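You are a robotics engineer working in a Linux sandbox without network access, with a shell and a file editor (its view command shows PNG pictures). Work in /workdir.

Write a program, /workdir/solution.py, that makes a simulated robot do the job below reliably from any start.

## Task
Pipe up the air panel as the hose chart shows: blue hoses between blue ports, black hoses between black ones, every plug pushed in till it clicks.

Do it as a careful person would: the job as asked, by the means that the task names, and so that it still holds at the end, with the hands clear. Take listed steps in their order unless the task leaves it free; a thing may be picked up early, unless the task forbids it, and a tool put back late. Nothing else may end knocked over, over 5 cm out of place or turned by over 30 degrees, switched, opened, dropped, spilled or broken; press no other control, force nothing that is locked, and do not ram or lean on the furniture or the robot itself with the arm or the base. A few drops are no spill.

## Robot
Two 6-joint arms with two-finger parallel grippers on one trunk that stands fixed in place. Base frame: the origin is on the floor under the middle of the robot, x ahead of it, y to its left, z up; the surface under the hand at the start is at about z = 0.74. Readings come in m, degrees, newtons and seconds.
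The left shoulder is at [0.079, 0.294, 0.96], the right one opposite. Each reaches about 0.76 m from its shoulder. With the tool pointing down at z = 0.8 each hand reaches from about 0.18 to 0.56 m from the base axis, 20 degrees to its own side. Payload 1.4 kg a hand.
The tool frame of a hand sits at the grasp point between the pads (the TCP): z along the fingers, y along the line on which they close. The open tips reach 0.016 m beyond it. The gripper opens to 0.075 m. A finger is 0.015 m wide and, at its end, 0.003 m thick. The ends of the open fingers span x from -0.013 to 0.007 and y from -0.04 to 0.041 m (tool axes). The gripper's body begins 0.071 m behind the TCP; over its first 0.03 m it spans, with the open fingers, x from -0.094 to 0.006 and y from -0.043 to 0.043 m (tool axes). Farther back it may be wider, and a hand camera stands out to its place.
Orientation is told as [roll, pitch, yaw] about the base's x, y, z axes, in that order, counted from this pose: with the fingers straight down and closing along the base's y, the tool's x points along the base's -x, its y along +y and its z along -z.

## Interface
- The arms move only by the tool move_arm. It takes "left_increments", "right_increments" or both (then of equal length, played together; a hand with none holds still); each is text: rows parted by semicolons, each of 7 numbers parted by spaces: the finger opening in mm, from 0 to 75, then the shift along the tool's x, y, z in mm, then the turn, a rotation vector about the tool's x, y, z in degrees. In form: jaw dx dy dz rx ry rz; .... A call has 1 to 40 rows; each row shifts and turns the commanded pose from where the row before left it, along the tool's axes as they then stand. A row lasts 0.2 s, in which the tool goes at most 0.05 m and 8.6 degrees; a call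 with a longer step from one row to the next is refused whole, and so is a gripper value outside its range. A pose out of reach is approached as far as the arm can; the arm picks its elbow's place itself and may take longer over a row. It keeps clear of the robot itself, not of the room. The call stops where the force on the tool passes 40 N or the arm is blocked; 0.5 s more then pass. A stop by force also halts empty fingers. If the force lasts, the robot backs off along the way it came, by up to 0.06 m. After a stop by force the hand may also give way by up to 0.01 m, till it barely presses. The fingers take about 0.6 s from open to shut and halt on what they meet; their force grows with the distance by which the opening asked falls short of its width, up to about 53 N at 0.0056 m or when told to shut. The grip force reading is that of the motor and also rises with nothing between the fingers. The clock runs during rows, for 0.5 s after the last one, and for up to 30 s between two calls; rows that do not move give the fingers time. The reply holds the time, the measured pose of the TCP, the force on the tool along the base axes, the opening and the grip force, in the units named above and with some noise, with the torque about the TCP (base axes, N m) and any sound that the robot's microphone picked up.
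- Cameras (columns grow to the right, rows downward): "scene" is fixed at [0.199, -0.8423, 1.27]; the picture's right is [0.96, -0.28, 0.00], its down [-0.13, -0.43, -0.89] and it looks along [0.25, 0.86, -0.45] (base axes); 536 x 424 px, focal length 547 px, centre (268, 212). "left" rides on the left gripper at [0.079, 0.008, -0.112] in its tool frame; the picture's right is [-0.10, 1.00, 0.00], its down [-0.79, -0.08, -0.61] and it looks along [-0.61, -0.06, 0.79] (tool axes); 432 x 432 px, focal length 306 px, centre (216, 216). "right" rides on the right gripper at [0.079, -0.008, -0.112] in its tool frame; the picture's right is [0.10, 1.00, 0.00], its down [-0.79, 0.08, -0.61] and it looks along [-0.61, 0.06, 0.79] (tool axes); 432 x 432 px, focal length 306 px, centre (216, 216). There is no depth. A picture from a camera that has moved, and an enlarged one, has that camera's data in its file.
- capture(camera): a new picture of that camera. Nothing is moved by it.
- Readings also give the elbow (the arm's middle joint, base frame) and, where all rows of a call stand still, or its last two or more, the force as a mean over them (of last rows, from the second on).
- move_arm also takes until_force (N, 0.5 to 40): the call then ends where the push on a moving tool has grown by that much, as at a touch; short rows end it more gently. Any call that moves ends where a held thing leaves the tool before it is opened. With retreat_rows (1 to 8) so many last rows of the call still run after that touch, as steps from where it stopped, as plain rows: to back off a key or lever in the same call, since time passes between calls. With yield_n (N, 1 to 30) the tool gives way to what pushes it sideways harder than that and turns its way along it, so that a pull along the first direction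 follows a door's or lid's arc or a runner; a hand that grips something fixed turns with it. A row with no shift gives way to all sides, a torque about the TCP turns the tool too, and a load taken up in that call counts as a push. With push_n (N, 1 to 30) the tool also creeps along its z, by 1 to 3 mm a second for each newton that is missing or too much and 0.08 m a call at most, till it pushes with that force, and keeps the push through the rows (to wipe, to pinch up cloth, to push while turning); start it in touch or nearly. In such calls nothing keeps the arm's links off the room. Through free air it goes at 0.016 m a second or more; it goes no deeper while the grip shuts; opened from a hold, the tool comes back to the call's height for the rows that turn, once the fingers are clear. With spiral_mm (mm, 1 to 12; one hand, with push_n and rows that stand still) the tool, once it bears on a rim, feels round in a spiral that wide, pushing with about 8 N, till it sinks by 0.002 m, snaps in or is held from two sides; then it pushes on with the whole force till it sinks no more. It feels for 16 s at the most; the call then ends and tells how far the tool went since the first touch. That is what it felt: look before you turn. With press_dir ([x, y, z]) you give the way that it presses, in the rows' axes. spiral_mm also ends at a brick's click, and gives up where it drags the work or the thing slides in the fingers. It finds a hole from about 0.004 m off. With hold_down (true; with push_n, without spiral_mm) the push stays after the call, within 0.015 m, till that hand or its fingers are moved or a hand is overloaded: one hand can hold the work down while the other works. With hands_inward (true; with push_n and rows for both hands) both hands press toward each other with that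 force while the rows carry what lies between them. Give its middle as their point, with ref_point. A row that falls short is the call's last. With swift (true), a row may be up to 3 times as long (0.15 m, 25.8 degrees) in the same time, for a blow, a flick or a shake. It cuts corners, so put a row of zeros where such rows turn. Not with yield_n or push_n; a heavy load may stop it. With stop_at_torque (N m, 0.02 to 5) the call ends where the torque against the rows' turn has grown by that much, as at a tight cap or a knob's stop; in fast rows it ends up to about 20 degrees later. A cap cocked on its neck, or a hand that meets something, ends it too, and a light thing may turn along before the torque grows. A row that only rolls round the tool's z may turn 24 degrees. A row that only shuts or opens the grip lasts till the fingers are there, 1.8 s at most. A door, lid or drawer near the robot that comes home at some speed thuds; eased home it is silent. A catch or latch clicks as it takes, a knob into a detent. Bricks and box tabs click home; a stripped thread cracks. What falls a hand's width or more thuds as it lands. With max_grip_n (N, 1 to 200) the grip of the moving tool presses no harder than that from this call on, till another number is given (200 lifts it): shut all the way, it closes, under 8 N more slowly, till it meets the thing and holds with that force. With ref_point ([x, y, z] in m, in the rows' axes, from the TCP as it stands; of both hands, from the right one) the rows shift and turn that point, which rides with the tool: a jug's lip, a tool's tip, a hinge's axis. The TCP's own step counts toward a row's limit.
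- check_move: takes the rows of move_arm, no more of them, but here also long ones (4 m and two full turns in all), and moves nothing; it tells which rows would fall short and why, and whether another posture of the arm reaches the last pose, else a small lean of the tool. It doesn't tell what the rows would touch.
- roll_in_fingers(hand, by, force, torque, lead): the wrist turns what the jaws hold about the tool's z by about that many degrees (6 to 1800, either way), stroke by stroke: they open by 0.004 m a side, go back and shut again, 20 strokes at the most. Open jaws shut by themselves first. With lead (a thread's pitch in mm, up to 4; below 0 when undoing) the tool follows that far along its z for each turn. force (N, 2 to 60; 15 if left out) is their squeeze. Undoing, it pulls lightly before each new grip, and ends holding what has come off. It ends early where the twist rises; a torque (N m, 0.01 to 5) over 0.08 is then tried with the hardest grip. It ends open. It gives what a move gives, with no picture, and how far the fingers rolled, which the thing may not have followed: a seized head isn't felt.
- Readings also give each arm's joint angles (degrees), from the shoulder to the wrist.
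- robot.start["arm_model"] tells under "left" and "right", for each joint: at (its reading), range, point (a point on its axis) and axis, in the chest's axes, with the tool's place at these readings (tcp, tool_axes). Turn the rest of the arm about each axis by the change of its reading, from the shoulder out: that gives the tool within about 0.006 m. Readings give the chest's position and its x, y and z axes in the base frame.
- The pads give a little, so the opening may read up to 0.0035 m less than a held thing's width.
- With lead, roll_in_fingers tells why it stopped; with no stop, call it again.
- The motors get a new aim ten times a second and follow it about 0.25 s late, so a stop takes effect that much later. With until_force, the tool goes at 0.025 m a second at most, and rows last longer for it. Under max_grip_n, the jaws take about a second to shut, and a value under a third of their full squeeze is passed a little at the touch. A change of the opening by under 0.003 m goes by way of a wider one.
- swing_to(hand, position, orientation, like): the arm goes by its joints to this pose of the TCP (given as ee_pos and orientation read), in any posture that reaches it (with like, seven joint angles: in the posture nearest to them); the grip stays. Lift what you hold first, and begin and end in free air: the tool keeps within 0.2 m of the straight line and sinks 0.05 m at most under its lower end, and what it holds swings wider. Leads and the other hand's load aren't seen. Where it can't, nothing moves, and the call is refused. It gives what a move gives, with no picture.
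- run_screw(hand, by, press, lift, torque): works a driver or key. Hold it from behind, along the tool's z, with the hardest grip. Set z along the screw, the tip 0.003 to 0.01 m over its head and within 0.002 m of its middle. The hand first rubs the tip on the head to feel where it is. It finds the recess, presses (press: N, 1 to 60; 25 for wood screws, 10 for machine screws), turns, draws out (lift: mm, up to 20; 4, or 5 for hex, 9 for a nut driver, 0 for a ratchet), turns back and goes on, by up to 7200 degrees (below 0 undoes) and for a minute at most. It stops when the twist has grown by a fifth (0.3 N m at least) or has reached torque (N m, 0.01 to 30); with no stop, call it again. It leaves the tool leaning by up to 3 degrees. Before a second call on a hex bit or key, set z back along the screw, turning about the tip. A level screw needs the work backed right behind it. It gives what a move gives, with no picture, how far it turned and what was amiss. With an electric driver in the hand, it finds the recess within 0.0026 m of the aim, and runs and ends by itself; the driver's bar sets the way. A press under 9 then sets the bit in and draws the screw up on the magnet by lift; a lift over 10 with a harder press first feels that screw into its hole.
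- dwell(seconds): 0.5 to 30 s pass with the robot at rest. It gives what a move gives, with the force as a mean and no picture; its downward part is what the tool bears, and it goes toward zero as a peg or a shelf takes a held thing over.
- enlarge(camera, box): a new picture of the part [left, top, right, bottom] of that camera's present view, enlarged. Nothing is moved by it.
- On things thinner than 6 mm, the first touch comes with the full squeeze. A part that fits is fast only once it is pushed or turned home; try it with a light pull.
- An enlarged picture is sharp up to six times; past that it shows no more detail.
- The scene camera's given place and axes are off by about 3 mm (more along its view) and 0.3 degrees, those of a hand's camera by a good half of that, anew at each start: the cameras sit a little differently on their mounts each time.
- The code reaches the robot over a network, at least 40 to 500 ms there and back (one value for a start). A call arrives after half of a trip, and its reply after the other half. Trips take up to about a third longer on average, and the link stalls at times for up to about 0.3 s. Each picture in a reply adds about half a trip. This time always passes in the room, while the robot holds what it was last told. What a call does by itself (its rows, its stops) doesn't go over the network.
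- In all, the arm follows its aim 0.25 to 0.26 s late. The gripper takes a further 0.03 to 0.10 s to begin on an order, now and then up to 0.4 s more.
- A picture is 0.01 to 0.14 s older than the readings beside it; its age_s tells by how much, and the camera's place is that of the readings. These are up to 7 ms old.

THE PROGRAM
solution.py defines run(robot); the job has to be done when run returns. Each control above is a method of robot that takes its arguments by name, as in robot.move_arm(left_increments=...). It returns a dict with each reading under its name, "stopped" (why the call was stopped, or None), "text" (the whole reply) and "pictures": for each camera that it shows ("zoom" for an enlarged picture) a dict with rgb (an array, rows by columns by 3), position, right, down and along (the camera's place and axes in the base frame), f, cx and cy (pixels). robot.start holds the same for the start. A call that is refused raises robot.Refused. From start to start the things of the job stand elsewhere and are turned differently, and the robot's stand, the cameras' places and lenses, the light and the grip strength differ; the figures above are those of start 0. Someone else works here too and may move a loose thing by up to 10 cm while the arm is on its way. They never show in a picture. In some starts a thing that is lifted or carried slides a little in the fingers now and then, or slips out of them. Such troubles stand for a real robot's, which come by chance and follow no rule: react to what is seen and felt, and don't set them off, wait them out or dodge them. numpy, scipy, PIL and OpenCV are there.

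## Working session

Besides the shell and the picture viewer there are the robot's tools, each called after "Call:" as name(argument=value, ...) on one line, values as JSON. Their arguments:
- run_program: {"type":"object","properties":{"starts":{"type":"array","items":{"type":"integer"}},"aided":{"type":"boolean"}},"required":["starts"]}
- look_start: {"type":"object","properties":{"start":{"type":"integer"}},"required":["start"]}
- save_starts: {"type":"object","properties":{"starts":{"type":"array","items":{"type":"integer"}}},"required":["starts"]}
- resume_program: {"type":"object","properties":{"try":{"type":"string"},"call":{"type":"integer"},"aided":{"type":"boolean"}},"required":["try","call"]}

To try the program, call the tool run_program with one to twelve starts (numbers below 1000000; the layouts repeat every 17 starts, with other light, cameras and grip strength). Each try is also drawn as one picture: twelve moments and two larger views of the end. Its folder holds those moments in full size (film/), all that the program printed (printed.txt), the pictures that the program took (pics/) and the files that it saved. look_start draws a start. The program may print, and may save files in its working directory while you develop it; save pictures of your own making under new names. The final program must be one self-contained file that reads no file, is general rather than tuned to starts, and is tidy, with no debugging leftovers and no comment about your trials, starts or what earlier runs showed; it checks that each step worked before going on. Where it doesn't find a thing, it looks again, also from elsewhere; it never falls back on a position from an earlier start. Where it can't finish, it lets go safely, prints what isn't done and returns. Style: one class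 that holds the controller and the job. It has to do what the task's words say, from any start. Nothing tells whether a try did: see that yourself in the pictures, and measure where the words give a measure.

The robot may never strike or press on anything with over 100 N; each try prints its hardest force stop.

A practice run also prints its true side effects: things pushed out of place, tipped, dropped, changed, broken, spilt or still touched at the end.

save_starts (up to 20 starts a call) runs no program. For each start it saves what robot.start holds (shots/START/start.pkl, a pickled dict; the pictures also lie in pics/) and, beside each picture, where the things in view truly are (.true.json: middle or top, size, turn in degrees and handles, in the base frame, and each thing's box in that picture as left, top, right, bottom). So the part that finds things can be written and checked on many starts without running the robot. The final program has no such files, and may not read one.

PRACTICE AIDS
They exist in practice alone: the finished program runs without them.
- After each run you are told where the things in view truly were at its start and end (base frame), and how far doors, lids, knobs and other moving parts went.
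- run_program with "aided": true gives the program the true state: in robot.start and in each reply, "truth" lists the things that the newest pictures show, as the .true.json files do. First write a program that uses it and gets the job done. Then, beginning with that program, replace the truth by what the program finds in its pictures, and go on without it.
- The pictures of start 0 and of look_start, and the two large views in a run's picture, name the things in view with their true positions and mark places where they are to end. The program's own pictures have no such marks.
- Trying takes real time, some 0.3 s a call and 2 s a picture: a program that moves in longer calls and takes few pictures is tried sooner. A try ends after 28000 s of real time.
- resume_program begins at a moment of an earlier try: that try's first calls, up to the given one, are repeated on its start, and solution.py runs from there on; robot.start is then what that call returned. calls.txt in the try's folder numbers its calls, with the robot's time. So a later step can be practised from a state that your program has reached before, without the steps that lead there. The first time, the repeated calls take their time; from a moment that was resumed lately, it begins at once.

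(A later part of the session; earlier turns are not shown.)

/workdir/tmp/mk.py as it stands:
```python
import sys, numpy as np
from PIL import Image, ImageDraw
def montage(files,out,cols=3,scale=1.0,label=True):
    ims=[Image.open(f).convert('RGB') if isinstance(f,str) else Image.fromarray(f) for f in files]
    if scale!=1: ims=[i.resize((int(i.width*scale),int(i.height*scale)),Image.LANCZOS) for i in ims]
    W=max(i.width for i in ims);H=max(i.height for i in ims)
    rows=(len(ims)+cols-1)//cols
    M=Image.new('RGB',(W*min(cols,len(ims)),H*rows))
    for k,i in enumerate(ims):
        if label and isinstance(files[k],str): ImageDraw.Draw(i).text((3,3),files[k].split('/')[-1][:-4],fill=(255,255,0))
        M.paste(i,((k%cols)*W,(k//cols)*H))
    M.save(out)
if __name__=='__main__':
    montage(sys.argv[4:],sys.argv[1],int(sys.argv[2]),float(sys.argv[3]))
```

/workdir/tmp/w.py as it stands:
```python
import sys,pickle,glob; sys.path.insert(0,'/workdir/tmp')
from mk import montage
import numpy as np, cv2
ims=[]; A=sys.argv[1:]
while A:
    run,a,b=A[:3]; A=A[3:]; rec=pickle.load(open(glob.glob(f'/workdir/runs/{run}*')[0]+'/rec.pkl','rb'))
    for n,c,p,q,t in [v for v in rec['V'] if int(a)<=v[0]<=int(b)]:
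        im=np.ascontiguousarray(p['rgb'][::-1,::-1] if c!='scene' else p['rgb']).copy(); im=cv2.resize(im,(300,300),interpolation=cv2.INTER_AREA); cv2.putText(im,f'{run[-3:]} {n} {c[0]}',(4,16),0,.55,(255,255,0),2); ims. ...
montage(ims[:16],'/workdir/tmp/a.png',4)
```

```bash
cd /workdir; grep move_arm runs/031*/calls.log | cut -c1-200; python3 tmp/w.py 031 153 170
```

```text
153 279.1 move_arm | l [0.484 0.242 1.193] lag [-1.3  2.   5.2] F [-5.1, 2.1, -4.3] w 11.4 | r [0.497 0.057 1.092] lag [ 1.1  1.3 -3.7] F [0.3, 1.2, -4.6] w 11.5 
157 282.2 move_arm | l [0.515 0.234 1.145] lag [ 3.5 -8.7 12.8] F [-5.9, -2.3, -3.4] w 11.4 | r [ 0.517 -0.006  1.147] lag [ -2.1   5.7 -14. ] F [1.5, 4.2, -6.8] w 11.5 
161 284.3 move_arm | l [0.524 0.214 1.127] lag [  6.3 -19.3  19.1] F [-7.0, -6.5, 0.9] w 11.3 | r [ 0.519 -0.029  1.15 ] lag [ -4.2   8.5 -26.3] F [2.1, 7.9, -8.4] w 11.5 
165 286.3 move_arm | l [0.529 0.193 1.111] lag [  9.4 -23.5  24.5] F [-6.8, -6.8, 3.3] w 11.3 | r [ 0.519 -0.046  1.15 ] lag [ -6.9  10.9 -30.1] F [8.5, 12.0, -3.8] w 11.5 
169 288.6 move_arm | l [0.524 0.173 1.093] lag [  8.7 -18.5  22.7] F [-6.4, -4.7, 2.3] w 11.4 | r [ 0.523 -0.059  1.149] lag [ -5.2  10.8 -24.3] F [8.0, 11.4, -2.7] w 11.5 
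```

View /workdir/tmp/a.png

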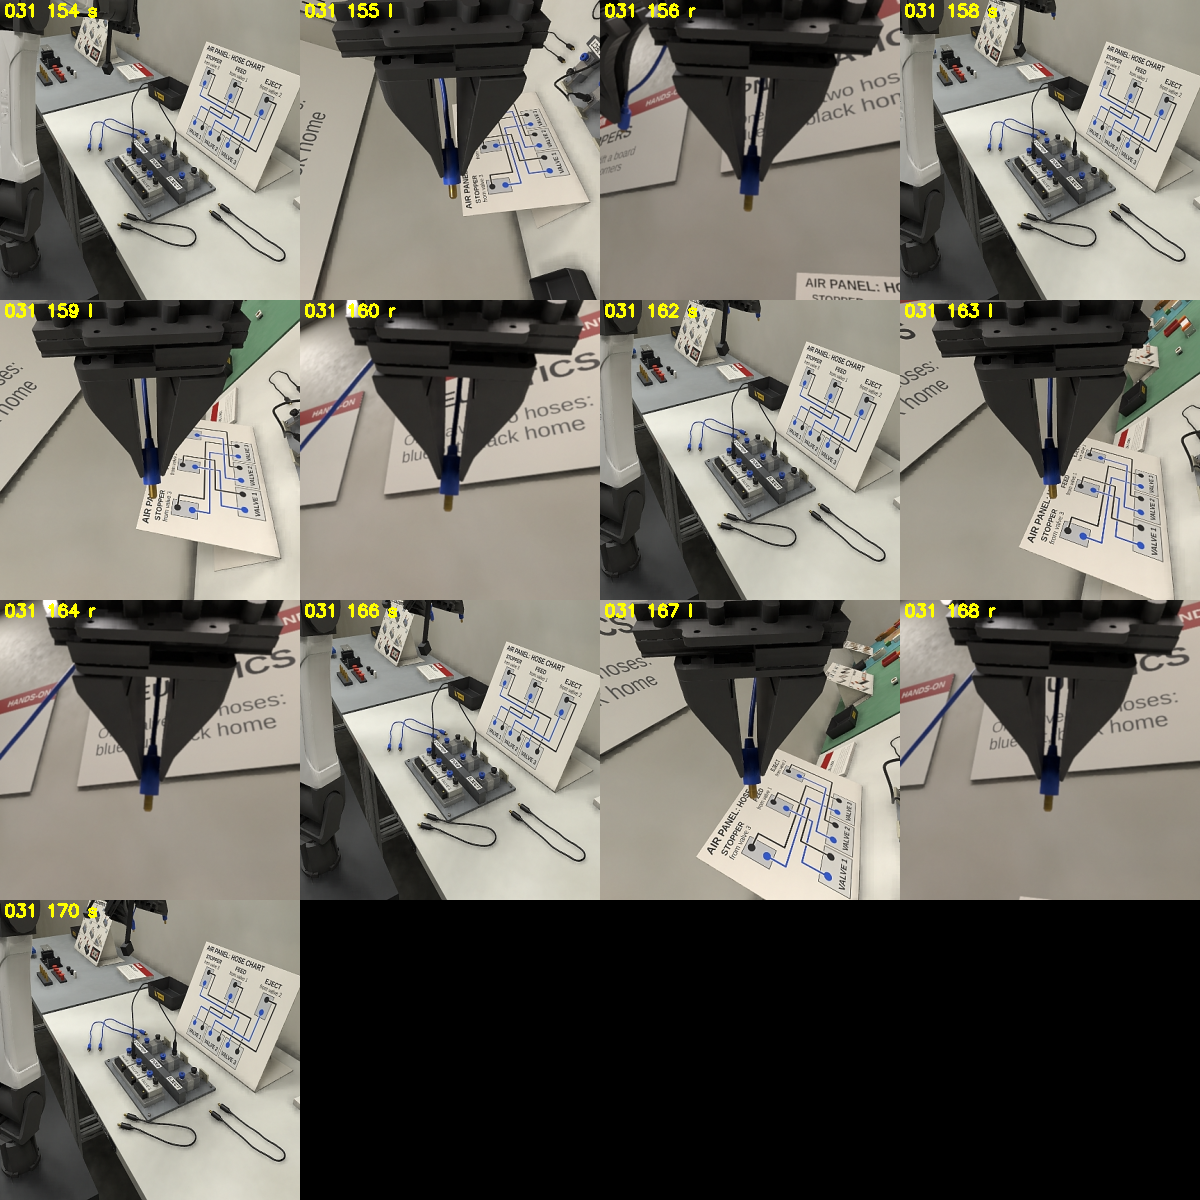

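```bash
cd /workdir; ls dev tmp | head -100; wc -l dev/p*.py
```

```text
dev:
__pycache__
base.py
build.py
cal.py
job.py
p0_head.py
p0_init.py
p1_kin.py
p2_move.py
p3_vis.py
p4_chart.py
p5_pick.py
p6_hang.py
p7_seat.py
p8_main.py
vis.py
wrap.py

tmp:
a.png
ba.py
cal.pkl
cal2.py
cal_old.py
chart.py
e.py
e30.py
e31.py
e32.py
e33.py
e34.py
e35.py
e36.py
e37.py
e38.py
e39.py
e40.py
e41.py
e42.py
ed.py
err0.pkl
err11.pkl
err7.pkl
job_old.py
last.sh
lg.sh
m0.png
m1.png
m2.png
mk.py
mont.py
pan.py
panels.pkl
push.npy
r2.py
reach.py
res.sh
stub.py
sum.sh
t.py
t1.py
t10.py
t11.py
t12.py
t2.py
t20.py
t21.py
t22.py
t23.py
t24.py
t25.py
t26.py
t27.py
t28.py
t29.py
t3.py
t30.py
t31.py
t32.py
t33.py
t4.py
t5.py
t6.py
t7.py
t8.py
t9.py
top.py
v.py
w.py
  183 dev/p0_head.py
   25 dev/p0_init.py
   78 dev/p1_kin.py
  217 dev/p2_move.py
  351 dev/p3_vis.py
   99 dev/p4_chart.py
  186 dev/p5_pick.py
  126 dev/p6_hang.py
   90 dev/p7_seat.py
   75 dev/p8_main.py
 1430 total
```

```bash
cd /workdir; cat dev/p0_head.py dev/p0_init.py dev/p1_kin.py dev/p2_move.py
```

```text
"""Pipe up the air panel as its hose chart shows.

The arms first calibrate themselves on the panel's ports and read the chart.  For each hose one
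hand takes a plug from the table and lifts it till the other plug hangs free; the other hand takes
that one in the air.  Then each hand guides its plug into its port by camera and pushes it home.
"""
import itertools

import cv2
import numpy as np
from scipy.ndimage import gaussian_filter1d
from scipy.optimize import least_squares
from scipy.spatial.transform import Rotation

MM = 0.001
UP = np.array([0.0, 0.0, 1.0])
HANDS = ("left", "right")
SIDE = {"left": 1, "right": -1}
OTHER = {"left": "right", "right": "left"}
COLOURS = ("blue", "black")

# The ports from the middle of the valve row: valves 1 to 3, then the cylinders, blue before black.
PORTS = MM * np.array([[0, 85, 0], [0, 51, 0], [0, 17, 0], [0, -17, 0], [0, -51, 0], [0, -85, 0],
                       [80, 105, 0], [125, 105, 0], [80, 0, 0], [125, 0, 0], [80, -105, 0], [125, -105, 0]])
PORT_NAMES = [f"{part} {colour}" for part in ("VALVE 1", "VALVE 2", "VALVE 3", "STOPPER", "FEED", "EJECT")
              for colour in COLOURS]
PORT_HEIGHT = 0.0555
RING_RADIUS, COLLAR_RADIUS, COLLAR_DEPTH, NECK_RADIUS = 0.00385, 0.0092, 0.0043, 0.0079

# The same ports as dots on the chart: to the left of its middle, and up from its lower edge.
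CHART_DOTS = MM * np.array([[110, 55], [66, 55], [22, 55], [-22, 55], [-66, 55], [-110, 55],
                            [135, 179], [135, 214], [0, 179], [0, 214], [-135, 179], [-135, 214]])
CHART_HALF_WIDTH, CHART_HEIGHT, CHART_LEAN = 0.215, 0.305, np.radians(30)
CHART_JOG = 0.036       # a black line leaves its cylinder's dot sideways by this much

# A plug, measured back from the end of its brass tip.
TIP_RADIUS, TIP_LENGTH, BODY_RADIUS, BODY_END, PLUG_LENGTH = 0.003, 0.011, 0.0065, 0.037, 0.044
GRIP_AT = 0.026
HOSE_LENGTH, HOSE_RADIUS, HOSE_BEND = 0.354, 0.002, 0.032
HOSE_SPAN = 0.31        # the farthest that a hose's two plugs are taken apart
ARCH_FOOT, ARCH_TOP = 0.06, 0.21        # a fitted hose bends from this far over its ports and stays under that

# The joints: how stiff their motors hold (N m a radian), and how far an aim leads before friction lets go.
STIFFNESS = np.array([300, 420, 250, 28, 15, 15])
STICK = np.radians([0.03, 0.2, 0.08, 0.45, 0.5, 0.45])

# The hand, in its tool frame.
PAD = np.array([0.0, 0.0, 0.012])
CAMERA = np.array([0.079, 0.0, -0.112])
CLEAR_VIEW = np.array([-0.36, 0.0, 0.933])      # where the camera looks past the fingers
PICK_LEAN = 38          # a plug taken with this lean stands upright when the hand leans 52 the other way
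TAKE_LEAN = -60         # flat enough for a hanging hose to pass the gripper's body
FAIR_GRASP = 0.5        # under this merit a hose is rather laid out anew than taken as it lies
HOVER = 0.04            # the hand looks at a lying plug from this far over its grasp
HANG_HEIGHT = 0.16      # a hanging plug is taken this far over the table
# Where a hand looks for lying plugs, from the middle of the valve row: ahead, and to its own side.
SURVEY_SPOTS = ((0, 0.22), (0.17, 0.2), (-0.08, 0.12), (0.19, 0.13), (0, 0.33), (0.2, 0.32), (-0.08, 0.02))

# Balls that cover the hand: place, radius and the jaw with which they move; the fingertips come first.
HAND_BALLS = np.array([[x * MM, side * y * MM, z * MM, radius * MM, side * moves] for x, y, z, radius, moves in (
    (1, 2, 11, 5, 1), (-4, 4, -2, 11, 1), (-12, 8, -22, 17, 1), (-10, 12, -50, 20, 1), (-42, 12, -52, 18, 1),
    (-16, 30, -88, 24, 0), (-70, 30, -88, 24, 0), (-43, 4, -125, 32, 0), (40, 4, -125, 12, 0), (85, 8, -120, 15, 0))
    for side in (-1, 1)])
TIP_BALLS = 6
# Balls along the arm, as blends of the joints' places.
ARM_BALLS = np.array([(1 - share) * np.eye(6)[k] + share * np.eye(6)[k + 1] for k, share in (
    (1, 0.6), (2, 0), (2, 0.25), (2, 0.5), (2, 0.75), (3, 0), (4, 0), (4, 1))])
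BALL_RADII = np.r_[HAND_BALLS[:, 3], MM * np.array([42, 48, 52, 48, 44, 42, 38, 36])]
PANEL_BOX = ([-0.048, -0.146, -1], [0.162, 0.146, -0.016])
TRUNK_BOXES = (([-1, -0.45, 0], [0.168, 0.45, 0.858]), ([-1, -0.128, 0], [0.068, 0.128, 2]))
SHOULDER_RADIUS = 0.052


class Setback(Exception):
    """A step didn't work; the job looks at how things stand and goes on from there."""


def unit(v):
    v = np.asarray(v, float)
    return v / (np.linalg.norm(v, axis=-1, keepdims=True) + 1e-12)


def turn(vector):
    return Rotation.from_rotvec(np.reshape(vector, (-1, 3))).as_matrix().reshape(np.shape(vector) + (3,))


def turn_of(matrix):
    return Rotation.from_matrix(matrix).as_rotvec()


def apply(matrices, vectors):
    return np.einsum("...ij,...j->...i", matrices, vectors)


def angle(a, b):
    return np.degrees(np.arccos(np.clip(np.sum(unit(a) * unit(b), -1), -1, 1)))


def heading(v):
    return np.degrees(np.arctan2(v[..., 1], v[..., 0]))


def level(degrees):
    radians = np.radians(degrees)
    return np.stack([np.cos(radians), np.sin(radians), np.zeros_like(radians)], -1)


def count_near(point, others, distance=0.015):
    return sum(np.linalg.norm(point - other) < distance for other in others)


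def grid(*ranges):
    return [values.ravel() for values in np.meshgrid(*ranges, indexing="ij")]


def tool_axes(yaw, lean, bank=0.0):
    """Fingers down and yawed, banked about the level x, and leaning toward the camera's side (degrees)."""
    angles = np.stack(np.broadcast_arrays(yaw, bank, lean), -1) + [0.0, 0.0, 180.0]
    return Rotation.from_euler("ZXY", angles.reshape(-1, 3), degrees=True).as_matrix().reshape(angles.shape + (3,))


def chart_axes(yaw):
    """To the chart's left, up along its face, and out of it."""
    return turn(yaw * UP) @ turn([0, CHART_LEAN, 0]) @ [[0, 0, -1], [1, 0, 0], [0, 1, 0]]


def project(view, points):
    seen = (np.asarray(points) - view["position"]) @ view["axes"]
    return view["centre"] + view["f"] * seen[..., :2] / np.maximum(seen[..., 2:], 1e-3)


def rays(view, pixels):
    flat = (np.asarray(pixels) - view["centre"]) / view["f"]
    return unit(flat @ view["axes"][:, :2].T + view["axes"][:, 2])


def on_plane(view, pixels, point, normal=UP):
    ray = rays(view, pixels)
    return view["position"] + ray * (((point - view["position"]) @ normal) / (ray @ normal))[..., None]


def inside(view, pixels, border=0):
    return np.all((pixels >= border) & (pixels <= np.array(view["rgb"].shape[1::-1]) - border), -1)


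def past_fingers(view, pixels):
    return pixels[..., 1] < view["centre"][1] - 0.17 * view["f"]


def shifted(view, twist):
    return dict(view, position=view["position"] + twist[:3], axes=turn(twist[3:]) @ view["axes"])


def sample(image, pixels):
    flat = (pixels.reshape(-1, 2) - 0.5).astype(np.float32)
    padded = np.pad(flat, ((0, -len(flat) % 1024), (0, 0))).reshape(-1, 1024, 2)
    values = cv2.remap(image, padded, None, cv2.INTER_LINEAR).reshape(-1, *image.shape[2:])
    return values[:len(flat)].reshape(pixels.shape[:-1] + image.shape[2:])


def tint(rgb, colour):
    """How surely each pixel is blue, black or brass, from 0 to 1."""
    red, green, blue = np.moveaxis(rgb, -1, 0)
    if colour == "blue":
        value = ((blue - (red + green) / 2) / (rgb.mean(-1) + 30) - 0.15) / 0.35
    elif colour == "black":
        value = (0.58 - rgb.max(-1) / max(np.percentile(rgb.max(-1), 85), 90)) / 0.22
        value = np.minimum(value, 1 - tint(rgb, "blue"))
    else:
        yellow = np.minimum(red, green)
        value = ((yellow - blue) / (yellow + 20) - 0.17) / 0.17
    return np.clip(value, 0, 1).astype(np.float32)


def brass_spots(view):
    """The pixels at the middles of a picture's brass patches, largest first."""
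    size = max(3, int(view["f"] / 100) | 1)
    mask = cv2.morphologyEx((tint(view["rgb"], "brass") > 0.5) * np.uint8(1), cv2.MORPH_CLOSE, np.ones((size, size)))
    _, _, stats, middles = cv2.connectedComponentsWithStats(mask)
    areas = stats[1:, cv2.CC_STAT_AREA]
    return middles[1:][np.argsort(-areas)[:np.sum(areas >= 8 * (view["f"] / 300) ** 2)]] + 0.5


class AirPanelJob:
    # Where the calibrated errors lie in self.errors, after the four of the panel's pose.  An arm has
    # six for its joints, and a shift and a turn each for its camera and for its foot.
    SLOTS = {"scene": slice(4, 10), "left": slice(10, 28), "right": slice(28, 46)}

    def __init__(self, robot):
        self.robot = robot
        self.state = dict(robot.start)
        chest = np.array(self.state["chest position"])
        self.arms = {hand: self.read_arm(self.state["arm_model"][hand], chest) for hand in HANDS}
        self.first_reading = {hand: self.reading(hand) for hand in HANDS}
        self.command = dict(self.first_reading)
        self.aim = {hand: self.joints(hand) for hand in HANDS}
        self.lead = {hand: np.zeros(6) for hand in HANDS}       # how far each aim leads its joint, within STICK
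        self.jaws = {hand: 75.0 for hand in HANDS}
        self.errors, self.sightings = np.zeros(46), []
        self.panel_guess = np.array([0.42, 0.0, 0.74 + PORT_HEIGHT, 0.0])
        self.chart = None                               # the middle of its lower edge and its axes
        self.held = {hand: None for hand in HANDS}      # a held plug's tip and axis in the tool frame
        self.tips_seen = {hand: [] for hand in HANDS}
        self.pairs, self.seated, self.clicks, self.setbacks = [], set(), 0, 0
        self.lying, self.misses = [], []                # tips seen on the table, and those that eluded the fingers
        self.just_laid_out = False
        self.takes_left = 0                             # tries at a hanging plug before the hose is put down again

    # ---------------------------------------------------------------- kinematics

    @staticmethod
    def read_arm(model, chest):
        moving = [k for k, (low, high) in enumerate(model["range"]) if high > low]
        left, _, right = np.linalg.svd(np.array(model["tool_axes"]).T)
        return {"moving": moving, "at": np.radians(model["at"])[moving], "range": np.radians(model["range"])[moving],
                "points": np.array(model["point"])[moving] + chest, "axes": unit(np.array(model["axis"])[moving]),
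                "tcp": np.array(model["tcp"]) + chest, "tool": left @ right}

    def chain(self, hand, joints):
        """The tool's place and axes, and each joint's, as the motors reckon them."""
        arm = self.arms[hand]
        change = np.asarray(joints) - arm["at"]
        steps = turn(change[..., None] * arm["axes"])
        rotation, shift, points, axes = np.eye(3) + 0 * steps[..., 0, :, :], 0.0, [], []
        for k, (point, axis) in enumerate(zip(arm["points"], arm["axes"])):
            points.append(rotation @ point + shift)
            axes.append(rotation @ axis)
            rotation = rotation @ steps[..., k, :, :]
            shift = points[-1] - rotation @ point
        return rotation @ arm["tcp"] + shift, rotation @ arm["tool"], np.stack(points, -2), np.stack(axes, -2)

    def true_chain(self, hand, joints):
        """The same with the calibrated errors of the joints and of the arm's foot."""
        error, foot = self.errors[self.SLOTS[hand]], self.arms[hand]["points"][0]
        place, tool, points, axes = self.chain(hand, joints + error[:6])
        tip = turn(error[15:18])
        shift = foot + error[12:15] - tip @ foot
        return place @ tip.T + shift, tip @ tool, points @ tip.T + shift, axes @ tip.T

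    def solve(self, hand, place, tool):
        """The joint readings for true poses, and how many degrees they keep from the arm's limits."""
        arm, error = self.arms[hand], self.errors[self.SLOTS[hand]]
        points, axes, tip = arm["points"], arm["axes"], turn(error[15:18])
        place, rotation = (place - points[0] - error[12:15]) @ tip + points[0], tip.T @ tool @ arm["tool"].T

        def swing(axis, a, b):
            return np.arctan2(np.cross(a, b) @ axis, np.sum(a * b, -1) - (a @ axis) * (b @ axis))

        wrist0 = points[4] + axes[4] * ((points[5] - points[4]) @ axes[4])
        wrist = place + rotation @ (wrist0 - arm["tcp"])
        yaw = swing(axes[0], np.cross(axes[1], UP), wrist - points[0])
        back = turn(-yaw[..., None] * axes[0])
        wrist, rotation = apply(back, wrist - points[0]) + points[0], back @ rotation
        pitch = swing(axes[1], axes[5], rotation @ axes[5])
        bend = turn(pitch[..., None] * axes[1])
        span = wrist - bend @ (wrist0 - points[3]) - points[1]
        upper, fore = points[2] - points[1], points[3] - points[2]
        a, b, c = np.linalg.norm(upper), np.linalg.norm(fore), np.linalg.norm(span, axis=-1)
        cosine = (c * c - a * a - b * b) / (2 * a * b)
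        fold = np.arccos(np.clip(cosine, -1, 1))
        shoulder = swing(axes[1], upper, span) - np.arctan2(b * np.sin(fold), a + b * np.cos(fold))
        elbow = fold - swing(axes[1], upper, fore)
        rest = np.swapaxes(bend, -1, -2) @ rotation
        change = np.stack([yaw, shoulder, elbow, pitch - shoulder - elbow, swing(axes[4], axes[5], rest @ axes[5]),
                           swing(axes[5], axes[4] @ rest, axes[4])], -1)
        middle = arm["range"].mean(1)
        joints = (arm["at"] + change - error[:6] - middle + np.pi) % (2 * np.pi) - np.pi + middle
        margin = np.degrees(np.minimum(joints - arm["range"][:, 0], arm["range"][:, 1] - joints).min(-1))
        return joints, np.where(cosine > 1, -90.0, np.minimum(margin, np.degrees(fold) - 8))

    def joints(self, hand):
        return np.radians(self.state[hand + "_joint angles"])[self.arms[hand]["moving"]]

    def reading(self, hand):
        angles = Rotation.from_euler("xyz", self.state[hand + "_orientation"], degrees=True)
        return np.array(self.state[hand + "_ee_pos"]), angles.as_matrix() @ tool_axes(0, 0)

    def corrected(self, hand, joints, place, axes):
        """Where something truly is that rides on the tool and is read at this place."""
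        read, true = self.chain(hand, joints), self.true_chain(hand, joints)
        change = true[1] @ read[1].T
        return true[0] + change @ (place - read[0]), change @ axes

    def pose(self, hand):
        return self.corrected(hand, self.joints(hand), *self.reading(hand))


    # ---------------------------------------------------------------- keeping clear

    def balls(self, hand, joints):
        """The centres of the balls that cover a hand and its arm."""
        place, tool, points, _ = self.true_chain(hand, joints)
        local = HAND_BALLS[:, :3] + np.outer(HAND_BALLS[:, 4], [0, MM * max(self.jaws[hand], 13) / 2, 0])
        return np.concatenate([place[..., None, :] + local @ np.swapaxes(tool, -1, -2), ARM_BALLS @ points], -2)

    def room(self, points):
        """How far these points are from the table, the panel, the seated plugs, the chart and the trunk."""
        def from_box(local, low, high):
            beyond = np.maximum(low - local, local - high)
            return np.linalg.norm(np.maximum(beyond, 0), axis=-1) + np.minimum(beyond.max(-1), 0)

        on_panel = (points - self.panel[:3]) @ turn(self.panel[3] * UP)
        foot, axes = self.chart or self.likely_chart()
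        gaps = [points[..., 2] - self.table, from_box(on_panel, *PANEL_BOX),
                from_box((points - foot) @ axes, [-CHART_HALF_WIDTH, 0, -0.3], [CHART_HALF_WIDTH, CHART_HEIGHT, 0]),
                *(from_box(points, *box) for box in TRUNK_BOXES)]
        beside = np.linalg.norm(on_panel[..., None, :2] - PORTS[:, :2], axis=-1) - COLLAR_RADIUS
        above = on_panel[..., 2:] - [0.05 * (port in self.seated) for port in range(len(PORTS))]
        gaps.append(np.hypot(np.maximum(beside, 0), np.maximum(above, 0)).min(-1))
        return np.min(gaps, 0)

    def clearance(self, hand, joints, other_joints=None, tips=True):
        """The least gap between an arm and anything else, the other arm included."""
        mine = self.balls(hand, joints)
        theirs = self.balls(OTHER[hand], self.aim[OTHER[hand]] if other_joints is None else other_joints)
        apart = np.linalg.norm(mine[..., None, :] - theirs[..., None, :, :], axis=-1) - BALL_RADII
        shoulder = np.linalg.norm(mine - self.arms[hand]["points"][1], axis=-1) - SHOULDER_RADIUS
        shoulder[..., len(HAND_BALLS):] = 1
        gaps = np.min([self.room(mine), apart.min(-1), shoulder], 0) - BALL_RADII
        return gaps[..., 0 if tips else TIP_BALLS:].min(-1)

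    def hose_gap(self, hand, joints):
        """How far an arm keeps from wherever the fitted hoses may stand."""
        balls, feet = self.balls(hand, joints), self.ports() + ARCH_FOOT * UP
        gap = np.ones(balls.shape[:-1])
        for pair in filter(self.seated.issuperset, self.pairs):
            by_way_of = np.linalg.norm(balls[..., None, :] - feet[list(pair)], axis=-1).sum(-1)
            gap = np.minimum(gap, (by_way_of - HOSE_SPAN) / 2)
        return (gap - BALL_RADII).min(-1)

    def rate(self, hand, places, tools, gap=0.03, hoses=False, **how):
        """The joints for these poses, and a rating: 1 with room to spare, under 0 where it can't be done."""
        joints, margin = self.solve(hand, places, tools)
        rating = np.minimum(np.minimum((margin - 3) / 12, self.clearance(hand, joints, **how) / gap), 1)
        return joints, np.minimum(rating, 0.5 + self.hose_gap(hand, joints) / 0.06) if hoses else rating

    # ---------------------------------------------------------------- moving

    def call(self, control, **arguments):
        reply = getattr(self.robot, control)(**arguments)
        self.state.update(reply)
        self.clicks += "snap" in str(reply.get("heard"))
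        return reply

    def rows(self, hand, joints):
        lines = []
        for aim, place, tool in zip(joints, *self.chain(hand, joints)[:2]):
            last_place, last_tool = self.command[hand]
            row = [self.jaws[hand], *((place - last_place) @ last_tool / MM), *np.degrees(turn_of(last_tool.T @ tool))]
            lines.append(" ".join(f"{value:.4f}" for value in row))
            self.lead[hand] = np.clip(self.lead[hand] + aim - self.aim[hand], -STICK, STICK)
            self.aim[hand], self.command[hand] = aim, (place, tool)
        return "; ".join(lines)

    def play(self, paths, step=0.04, rest=1):
        """Follow joint paths of equal length, gently at both ends."""
        effort = 1e-6
        for hand, path in paths.items():
            places, tools = self.chain(hand, path)[:2]
            turns = np.linalg.norm(turn_of(tools[1:] @ np.swapaxes(tools[:-1], 1, 2)), axis=1)
            effort = np.max(np.broadcast_arrays(effort, np.linalg.norm(np.diff(places, axis=0), axis=1) / step,
                                                np.degrees(turns) / 7.5, abs(np.diff(path, axis=0)).max(1) / 0.15), 0)
        done = np.r_[0, np.cumsum(effort)]
        count = int(1.3 * done[-1]) + 1
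        share = np.r_[np.arange(1, count + 1) / count, np.ones(rest)]
        share = share - 0.25 * np.sin(2 * np.pi * share) / (2 * np.pi)
        paths = {hand: np.column_stack([np.interp(share * done[-1], done, joint) for joint in path.T])
                 for hand, path in paths.items()}
        for first in range(0, len(share), 40):
            rows = {hand + "_increments": self.rows(hand, path[first:first + 40]) for hand, path in paths.items()}
            try:
                reply = self.call("move_arm", **rows)
                trouble = reply["stopped"] or "hand out of reach" in reply["text"] and "out of reach"
            except self.robot.Refused:
                trouble = "refused"
            if trouble:
                for hand in paths:
                    self.aim[hand], self.command[hand] = self.joints(hand), self.reading(hand)
                raise Setback("a move was " + trouble)

    def travel(self, goals, step=0.04):
        """Take one or both arms to these joint angles, on a curve that keeps clear of everything."""
        share, random = np.linspace(0, 1, 25)[:, None], np.random.RandomState(self.setbacks)

        def shortfall(gaps, enough, slope):
            wanted = np.minimum(gaps[:, :1] + slope * share.T, gaps[:, -1:] + slope * (1 - share.T))
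            return np.maximum(np.minimum(wanted, enough) - gaps, 0).max(1)

        for hand, goal in goals.items():
            low, high = self.arms[hand]["range"].T
            if np.any((goal < low) | (goal > high)):
                raise Setback("a pose is out of reach")
        best = {hand: np.zeros(6) for hand in goals}
        for spread in (0, 0.4, 0.3, 0.2, 0.12, 0.08):
            sizes = spread * np.linspace(0, 1, 40 if spread else 1)[:, None, None]
            bows = {hand: best[hand] + sizes * random.normal(size=(len(sizes), 1, 6)) * [1, 1, 1, 1, 0.6, 0]
                    for hand in goals}
            paths = {hand: self.aim[hand] + share * (goals[hand] - self.aim[hand]) + 4 * share * (1 - share) * bows[hand]
                     for hand in goals}
            gaps = np.min([self.clearance(hand, paths[hand], paths.get(OTHER[hand])) for hand in goals], 0)
            lack = shortfall(gaps, 0.06, 0.2)
            for hand, path in paths.items():
                low, high = self.arms[hand]["range"].T
                lack += np.maximum(np.maximum(low + 0.03 - path, path - high + 0.03), 0).max((1, 2))
                lack += 0.7 * shortfall(self.hose_gap(hand, path), 0.04, 0.2)
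            ends = [self.true_chain(hand, paths.get(hand, self.aim[hand]))[0] for hand in HANDS if self.held[hand]]
            ends += [self.ports()[port] + ARCH_FOOT * UP for port in self.half_fitted()]
            if len(ends) == 2 and any(self.held[hand] for hand in goals):
                lack += shortfall(HOSE_SPAN - np.linalg.norm(ends[0] - ends[1], axis=-1), 0, 0)
            k = np.argmin(lack + 0.02 * sum(np.linalg.norm(bow[:, 0], axis=1) for bow in bows.values()))
            best = {hand: bows[hand][k, 0] for hand in goals}
            if lack[k] < 0.003:
                break
        if gaps[k].min() < min(gaps[k, 0], gaps[k, -1], 0.01) - 0.005:
            raise Setback("there is no clear way for the arm")
        self.play({hand: path[k] for hand, path in paths.items()}, step)
        for hand in goals:
            self.settle(hand)

    def settle(self, hand):
        """In free air the arm comes to rest where it is told to, so its reading corrects the reckoned command."""
        (place, tool), (read_place, read_tool) = self.command[hand], self.reading(hand)
        shift, rotation = read_place - place, turn_of(read_tool @ tool.T)
        shift, rotation = shift - np.clip(0.6 * shift, -0.005, 0.005), rotation - np.clip(0.6 * rotation, -0.02, 0.02)
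        self.command[hand] = place + shift, turn(rotation) @ tool

    def bears_down(self, hand):
        return self.state[hand + "_ft_force"][2] > 14 or self.reading(hand)[0][2] - self.command[hand][0][2] > 0.011

    def half_fitted(self):
        """The ports that hold one end of a hose whose other end isn't seated."""
        return [port for pair in self.pairs for port in pair if self.seated.intersection(pair) == {port}]

    def aimed(self, hand):
        return self.true_chain(hand, self.aim[hand])[:2]

    def line(self, hand, shift, rotation=np.zeros(3), strain=np.zeros(6)):
        """The joints' aims that shift and turn the hand in a straight line, with friction allowed for."""
        place, tool = self.aimed(hand)
        share = np.linspace(0, 1, 12)[:, None]
        path, margin = self.solve(hand, place + share * shift, turn(share * rotation) @ tool)
        if margin[-1] < min(margin[0], 0) - 1 or abs(np.diff(path, axis=0)).max() > 0.5:
            raise Setback("a pose is out of reach")
        change = path[-1] - path[0] + strain
        slack = (STICK * np.sign(change) - self.lead[hand]) * np.minimum(abs(change) / (0.4 * STICK), 1) ** 2
        return path + self.aim[hand] - path[0] + share * strain + np.minimum(6 * share, 1) * slack

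    def glide(self, hand, shift, step=0.02, **how):
        self.play({hand: self.line(hand, shift, **how)}, step)

    def reach(self, hand, place, tool, within=0.001, step=0.02):
        """Go straight to a true pose, making up for the lag that the motors tell."""
        for gain in (1, 0.9, 0.8):
            now, axes = self.pose(hand)
            shift, rotation = place - now, turn_of(tool @ axes.T)
            if gain < 1 and self.bears_down(hand):
                shift[2] = max(shift[2], 0)
            if np.linalg.norm(shift) < within and np.linalg.norm(rotation) < 0.03:
                break
            self.glide(hand, gain * shift, step, rotation=gain * rotation)

    def lower(self, hand, height):
        """Ease the hand down to this height, or till it rests on something."""
        for _ in range(6):
            left = self.pose(hand)[0][2] - height
            if left < 0.0005 or self.bears_down(hand):
                break
            self.glide(hand, -min(left + 0.001, 0.003) * UP, 0.005)

    def draw_back(self, hand, distance):
        """Pull the hand back along its fingers, as far as there is room."""
        place, tool = self.aimed(hand)
        shifts = -np.outer(np.linspace(distance, 0.02, 6), tool[:, 2])
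        ratings = self.rate(hand, place + shifts, np.broadcast_to(tool, (6, 3, 3)), 0.015, tips=False)[1]
        if ratings.max() > -0.25:
            self.glide(hand, shifts[np.argmax(ratings)], 0.015)

    def set_jaws(self, hand, opening, rest=1):
        self.jaws[hand] = opening
        self.play({hand: np.array([self.aim[hand]] * 2)}, rest=rest)

    def look_at(self, hand, point, distance, yaw, lean, radius=None):
        """A picture, or a close-up, of this point from about this yaw and lean of the hand, or None."""
        off_yaw, off_lean, factor = grid(np.arange(-165, 166, 15), np.arange(-40, 31, 10), [1, 0.8, 1.25])
        tools = tool_axes(yaw + off_yaw, lean + off_lean)
        places = point - apply(tools, distance * factor[:, None] * CLEAR_VIEW + CAMERA)
        joints, rating = self.rate(hand, places, tools, 0.05, hoses=True)
        best = np.argmax(rating - abs(off_yaw) / 300 - abs(off_lean) / 100 - abs(factor - 1) - 5 * (rating < 0.2))
        if rating[best] < 0.2:
            return None
        self.travel({hand: joints[best]})
        return self.close_up(hand, point, radius) if radius else self.capture(hand)

    def rest_joints(self, hand):
        return self.solve(hand, np.array([0.3, 0.36 * SIDE[hand], 1.04]), tool_axes(0, -15))[0]

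    def parked(self, *hands):
        return all(abs(self.rest_joints(hand) - self.aim[hand]).max() < 0.01 for hand in hands)

    def park(self, *hands):
        if not self.parked(*hands):
            self.travel({hand: self.rest_joints(hand) for hand in hands})
```

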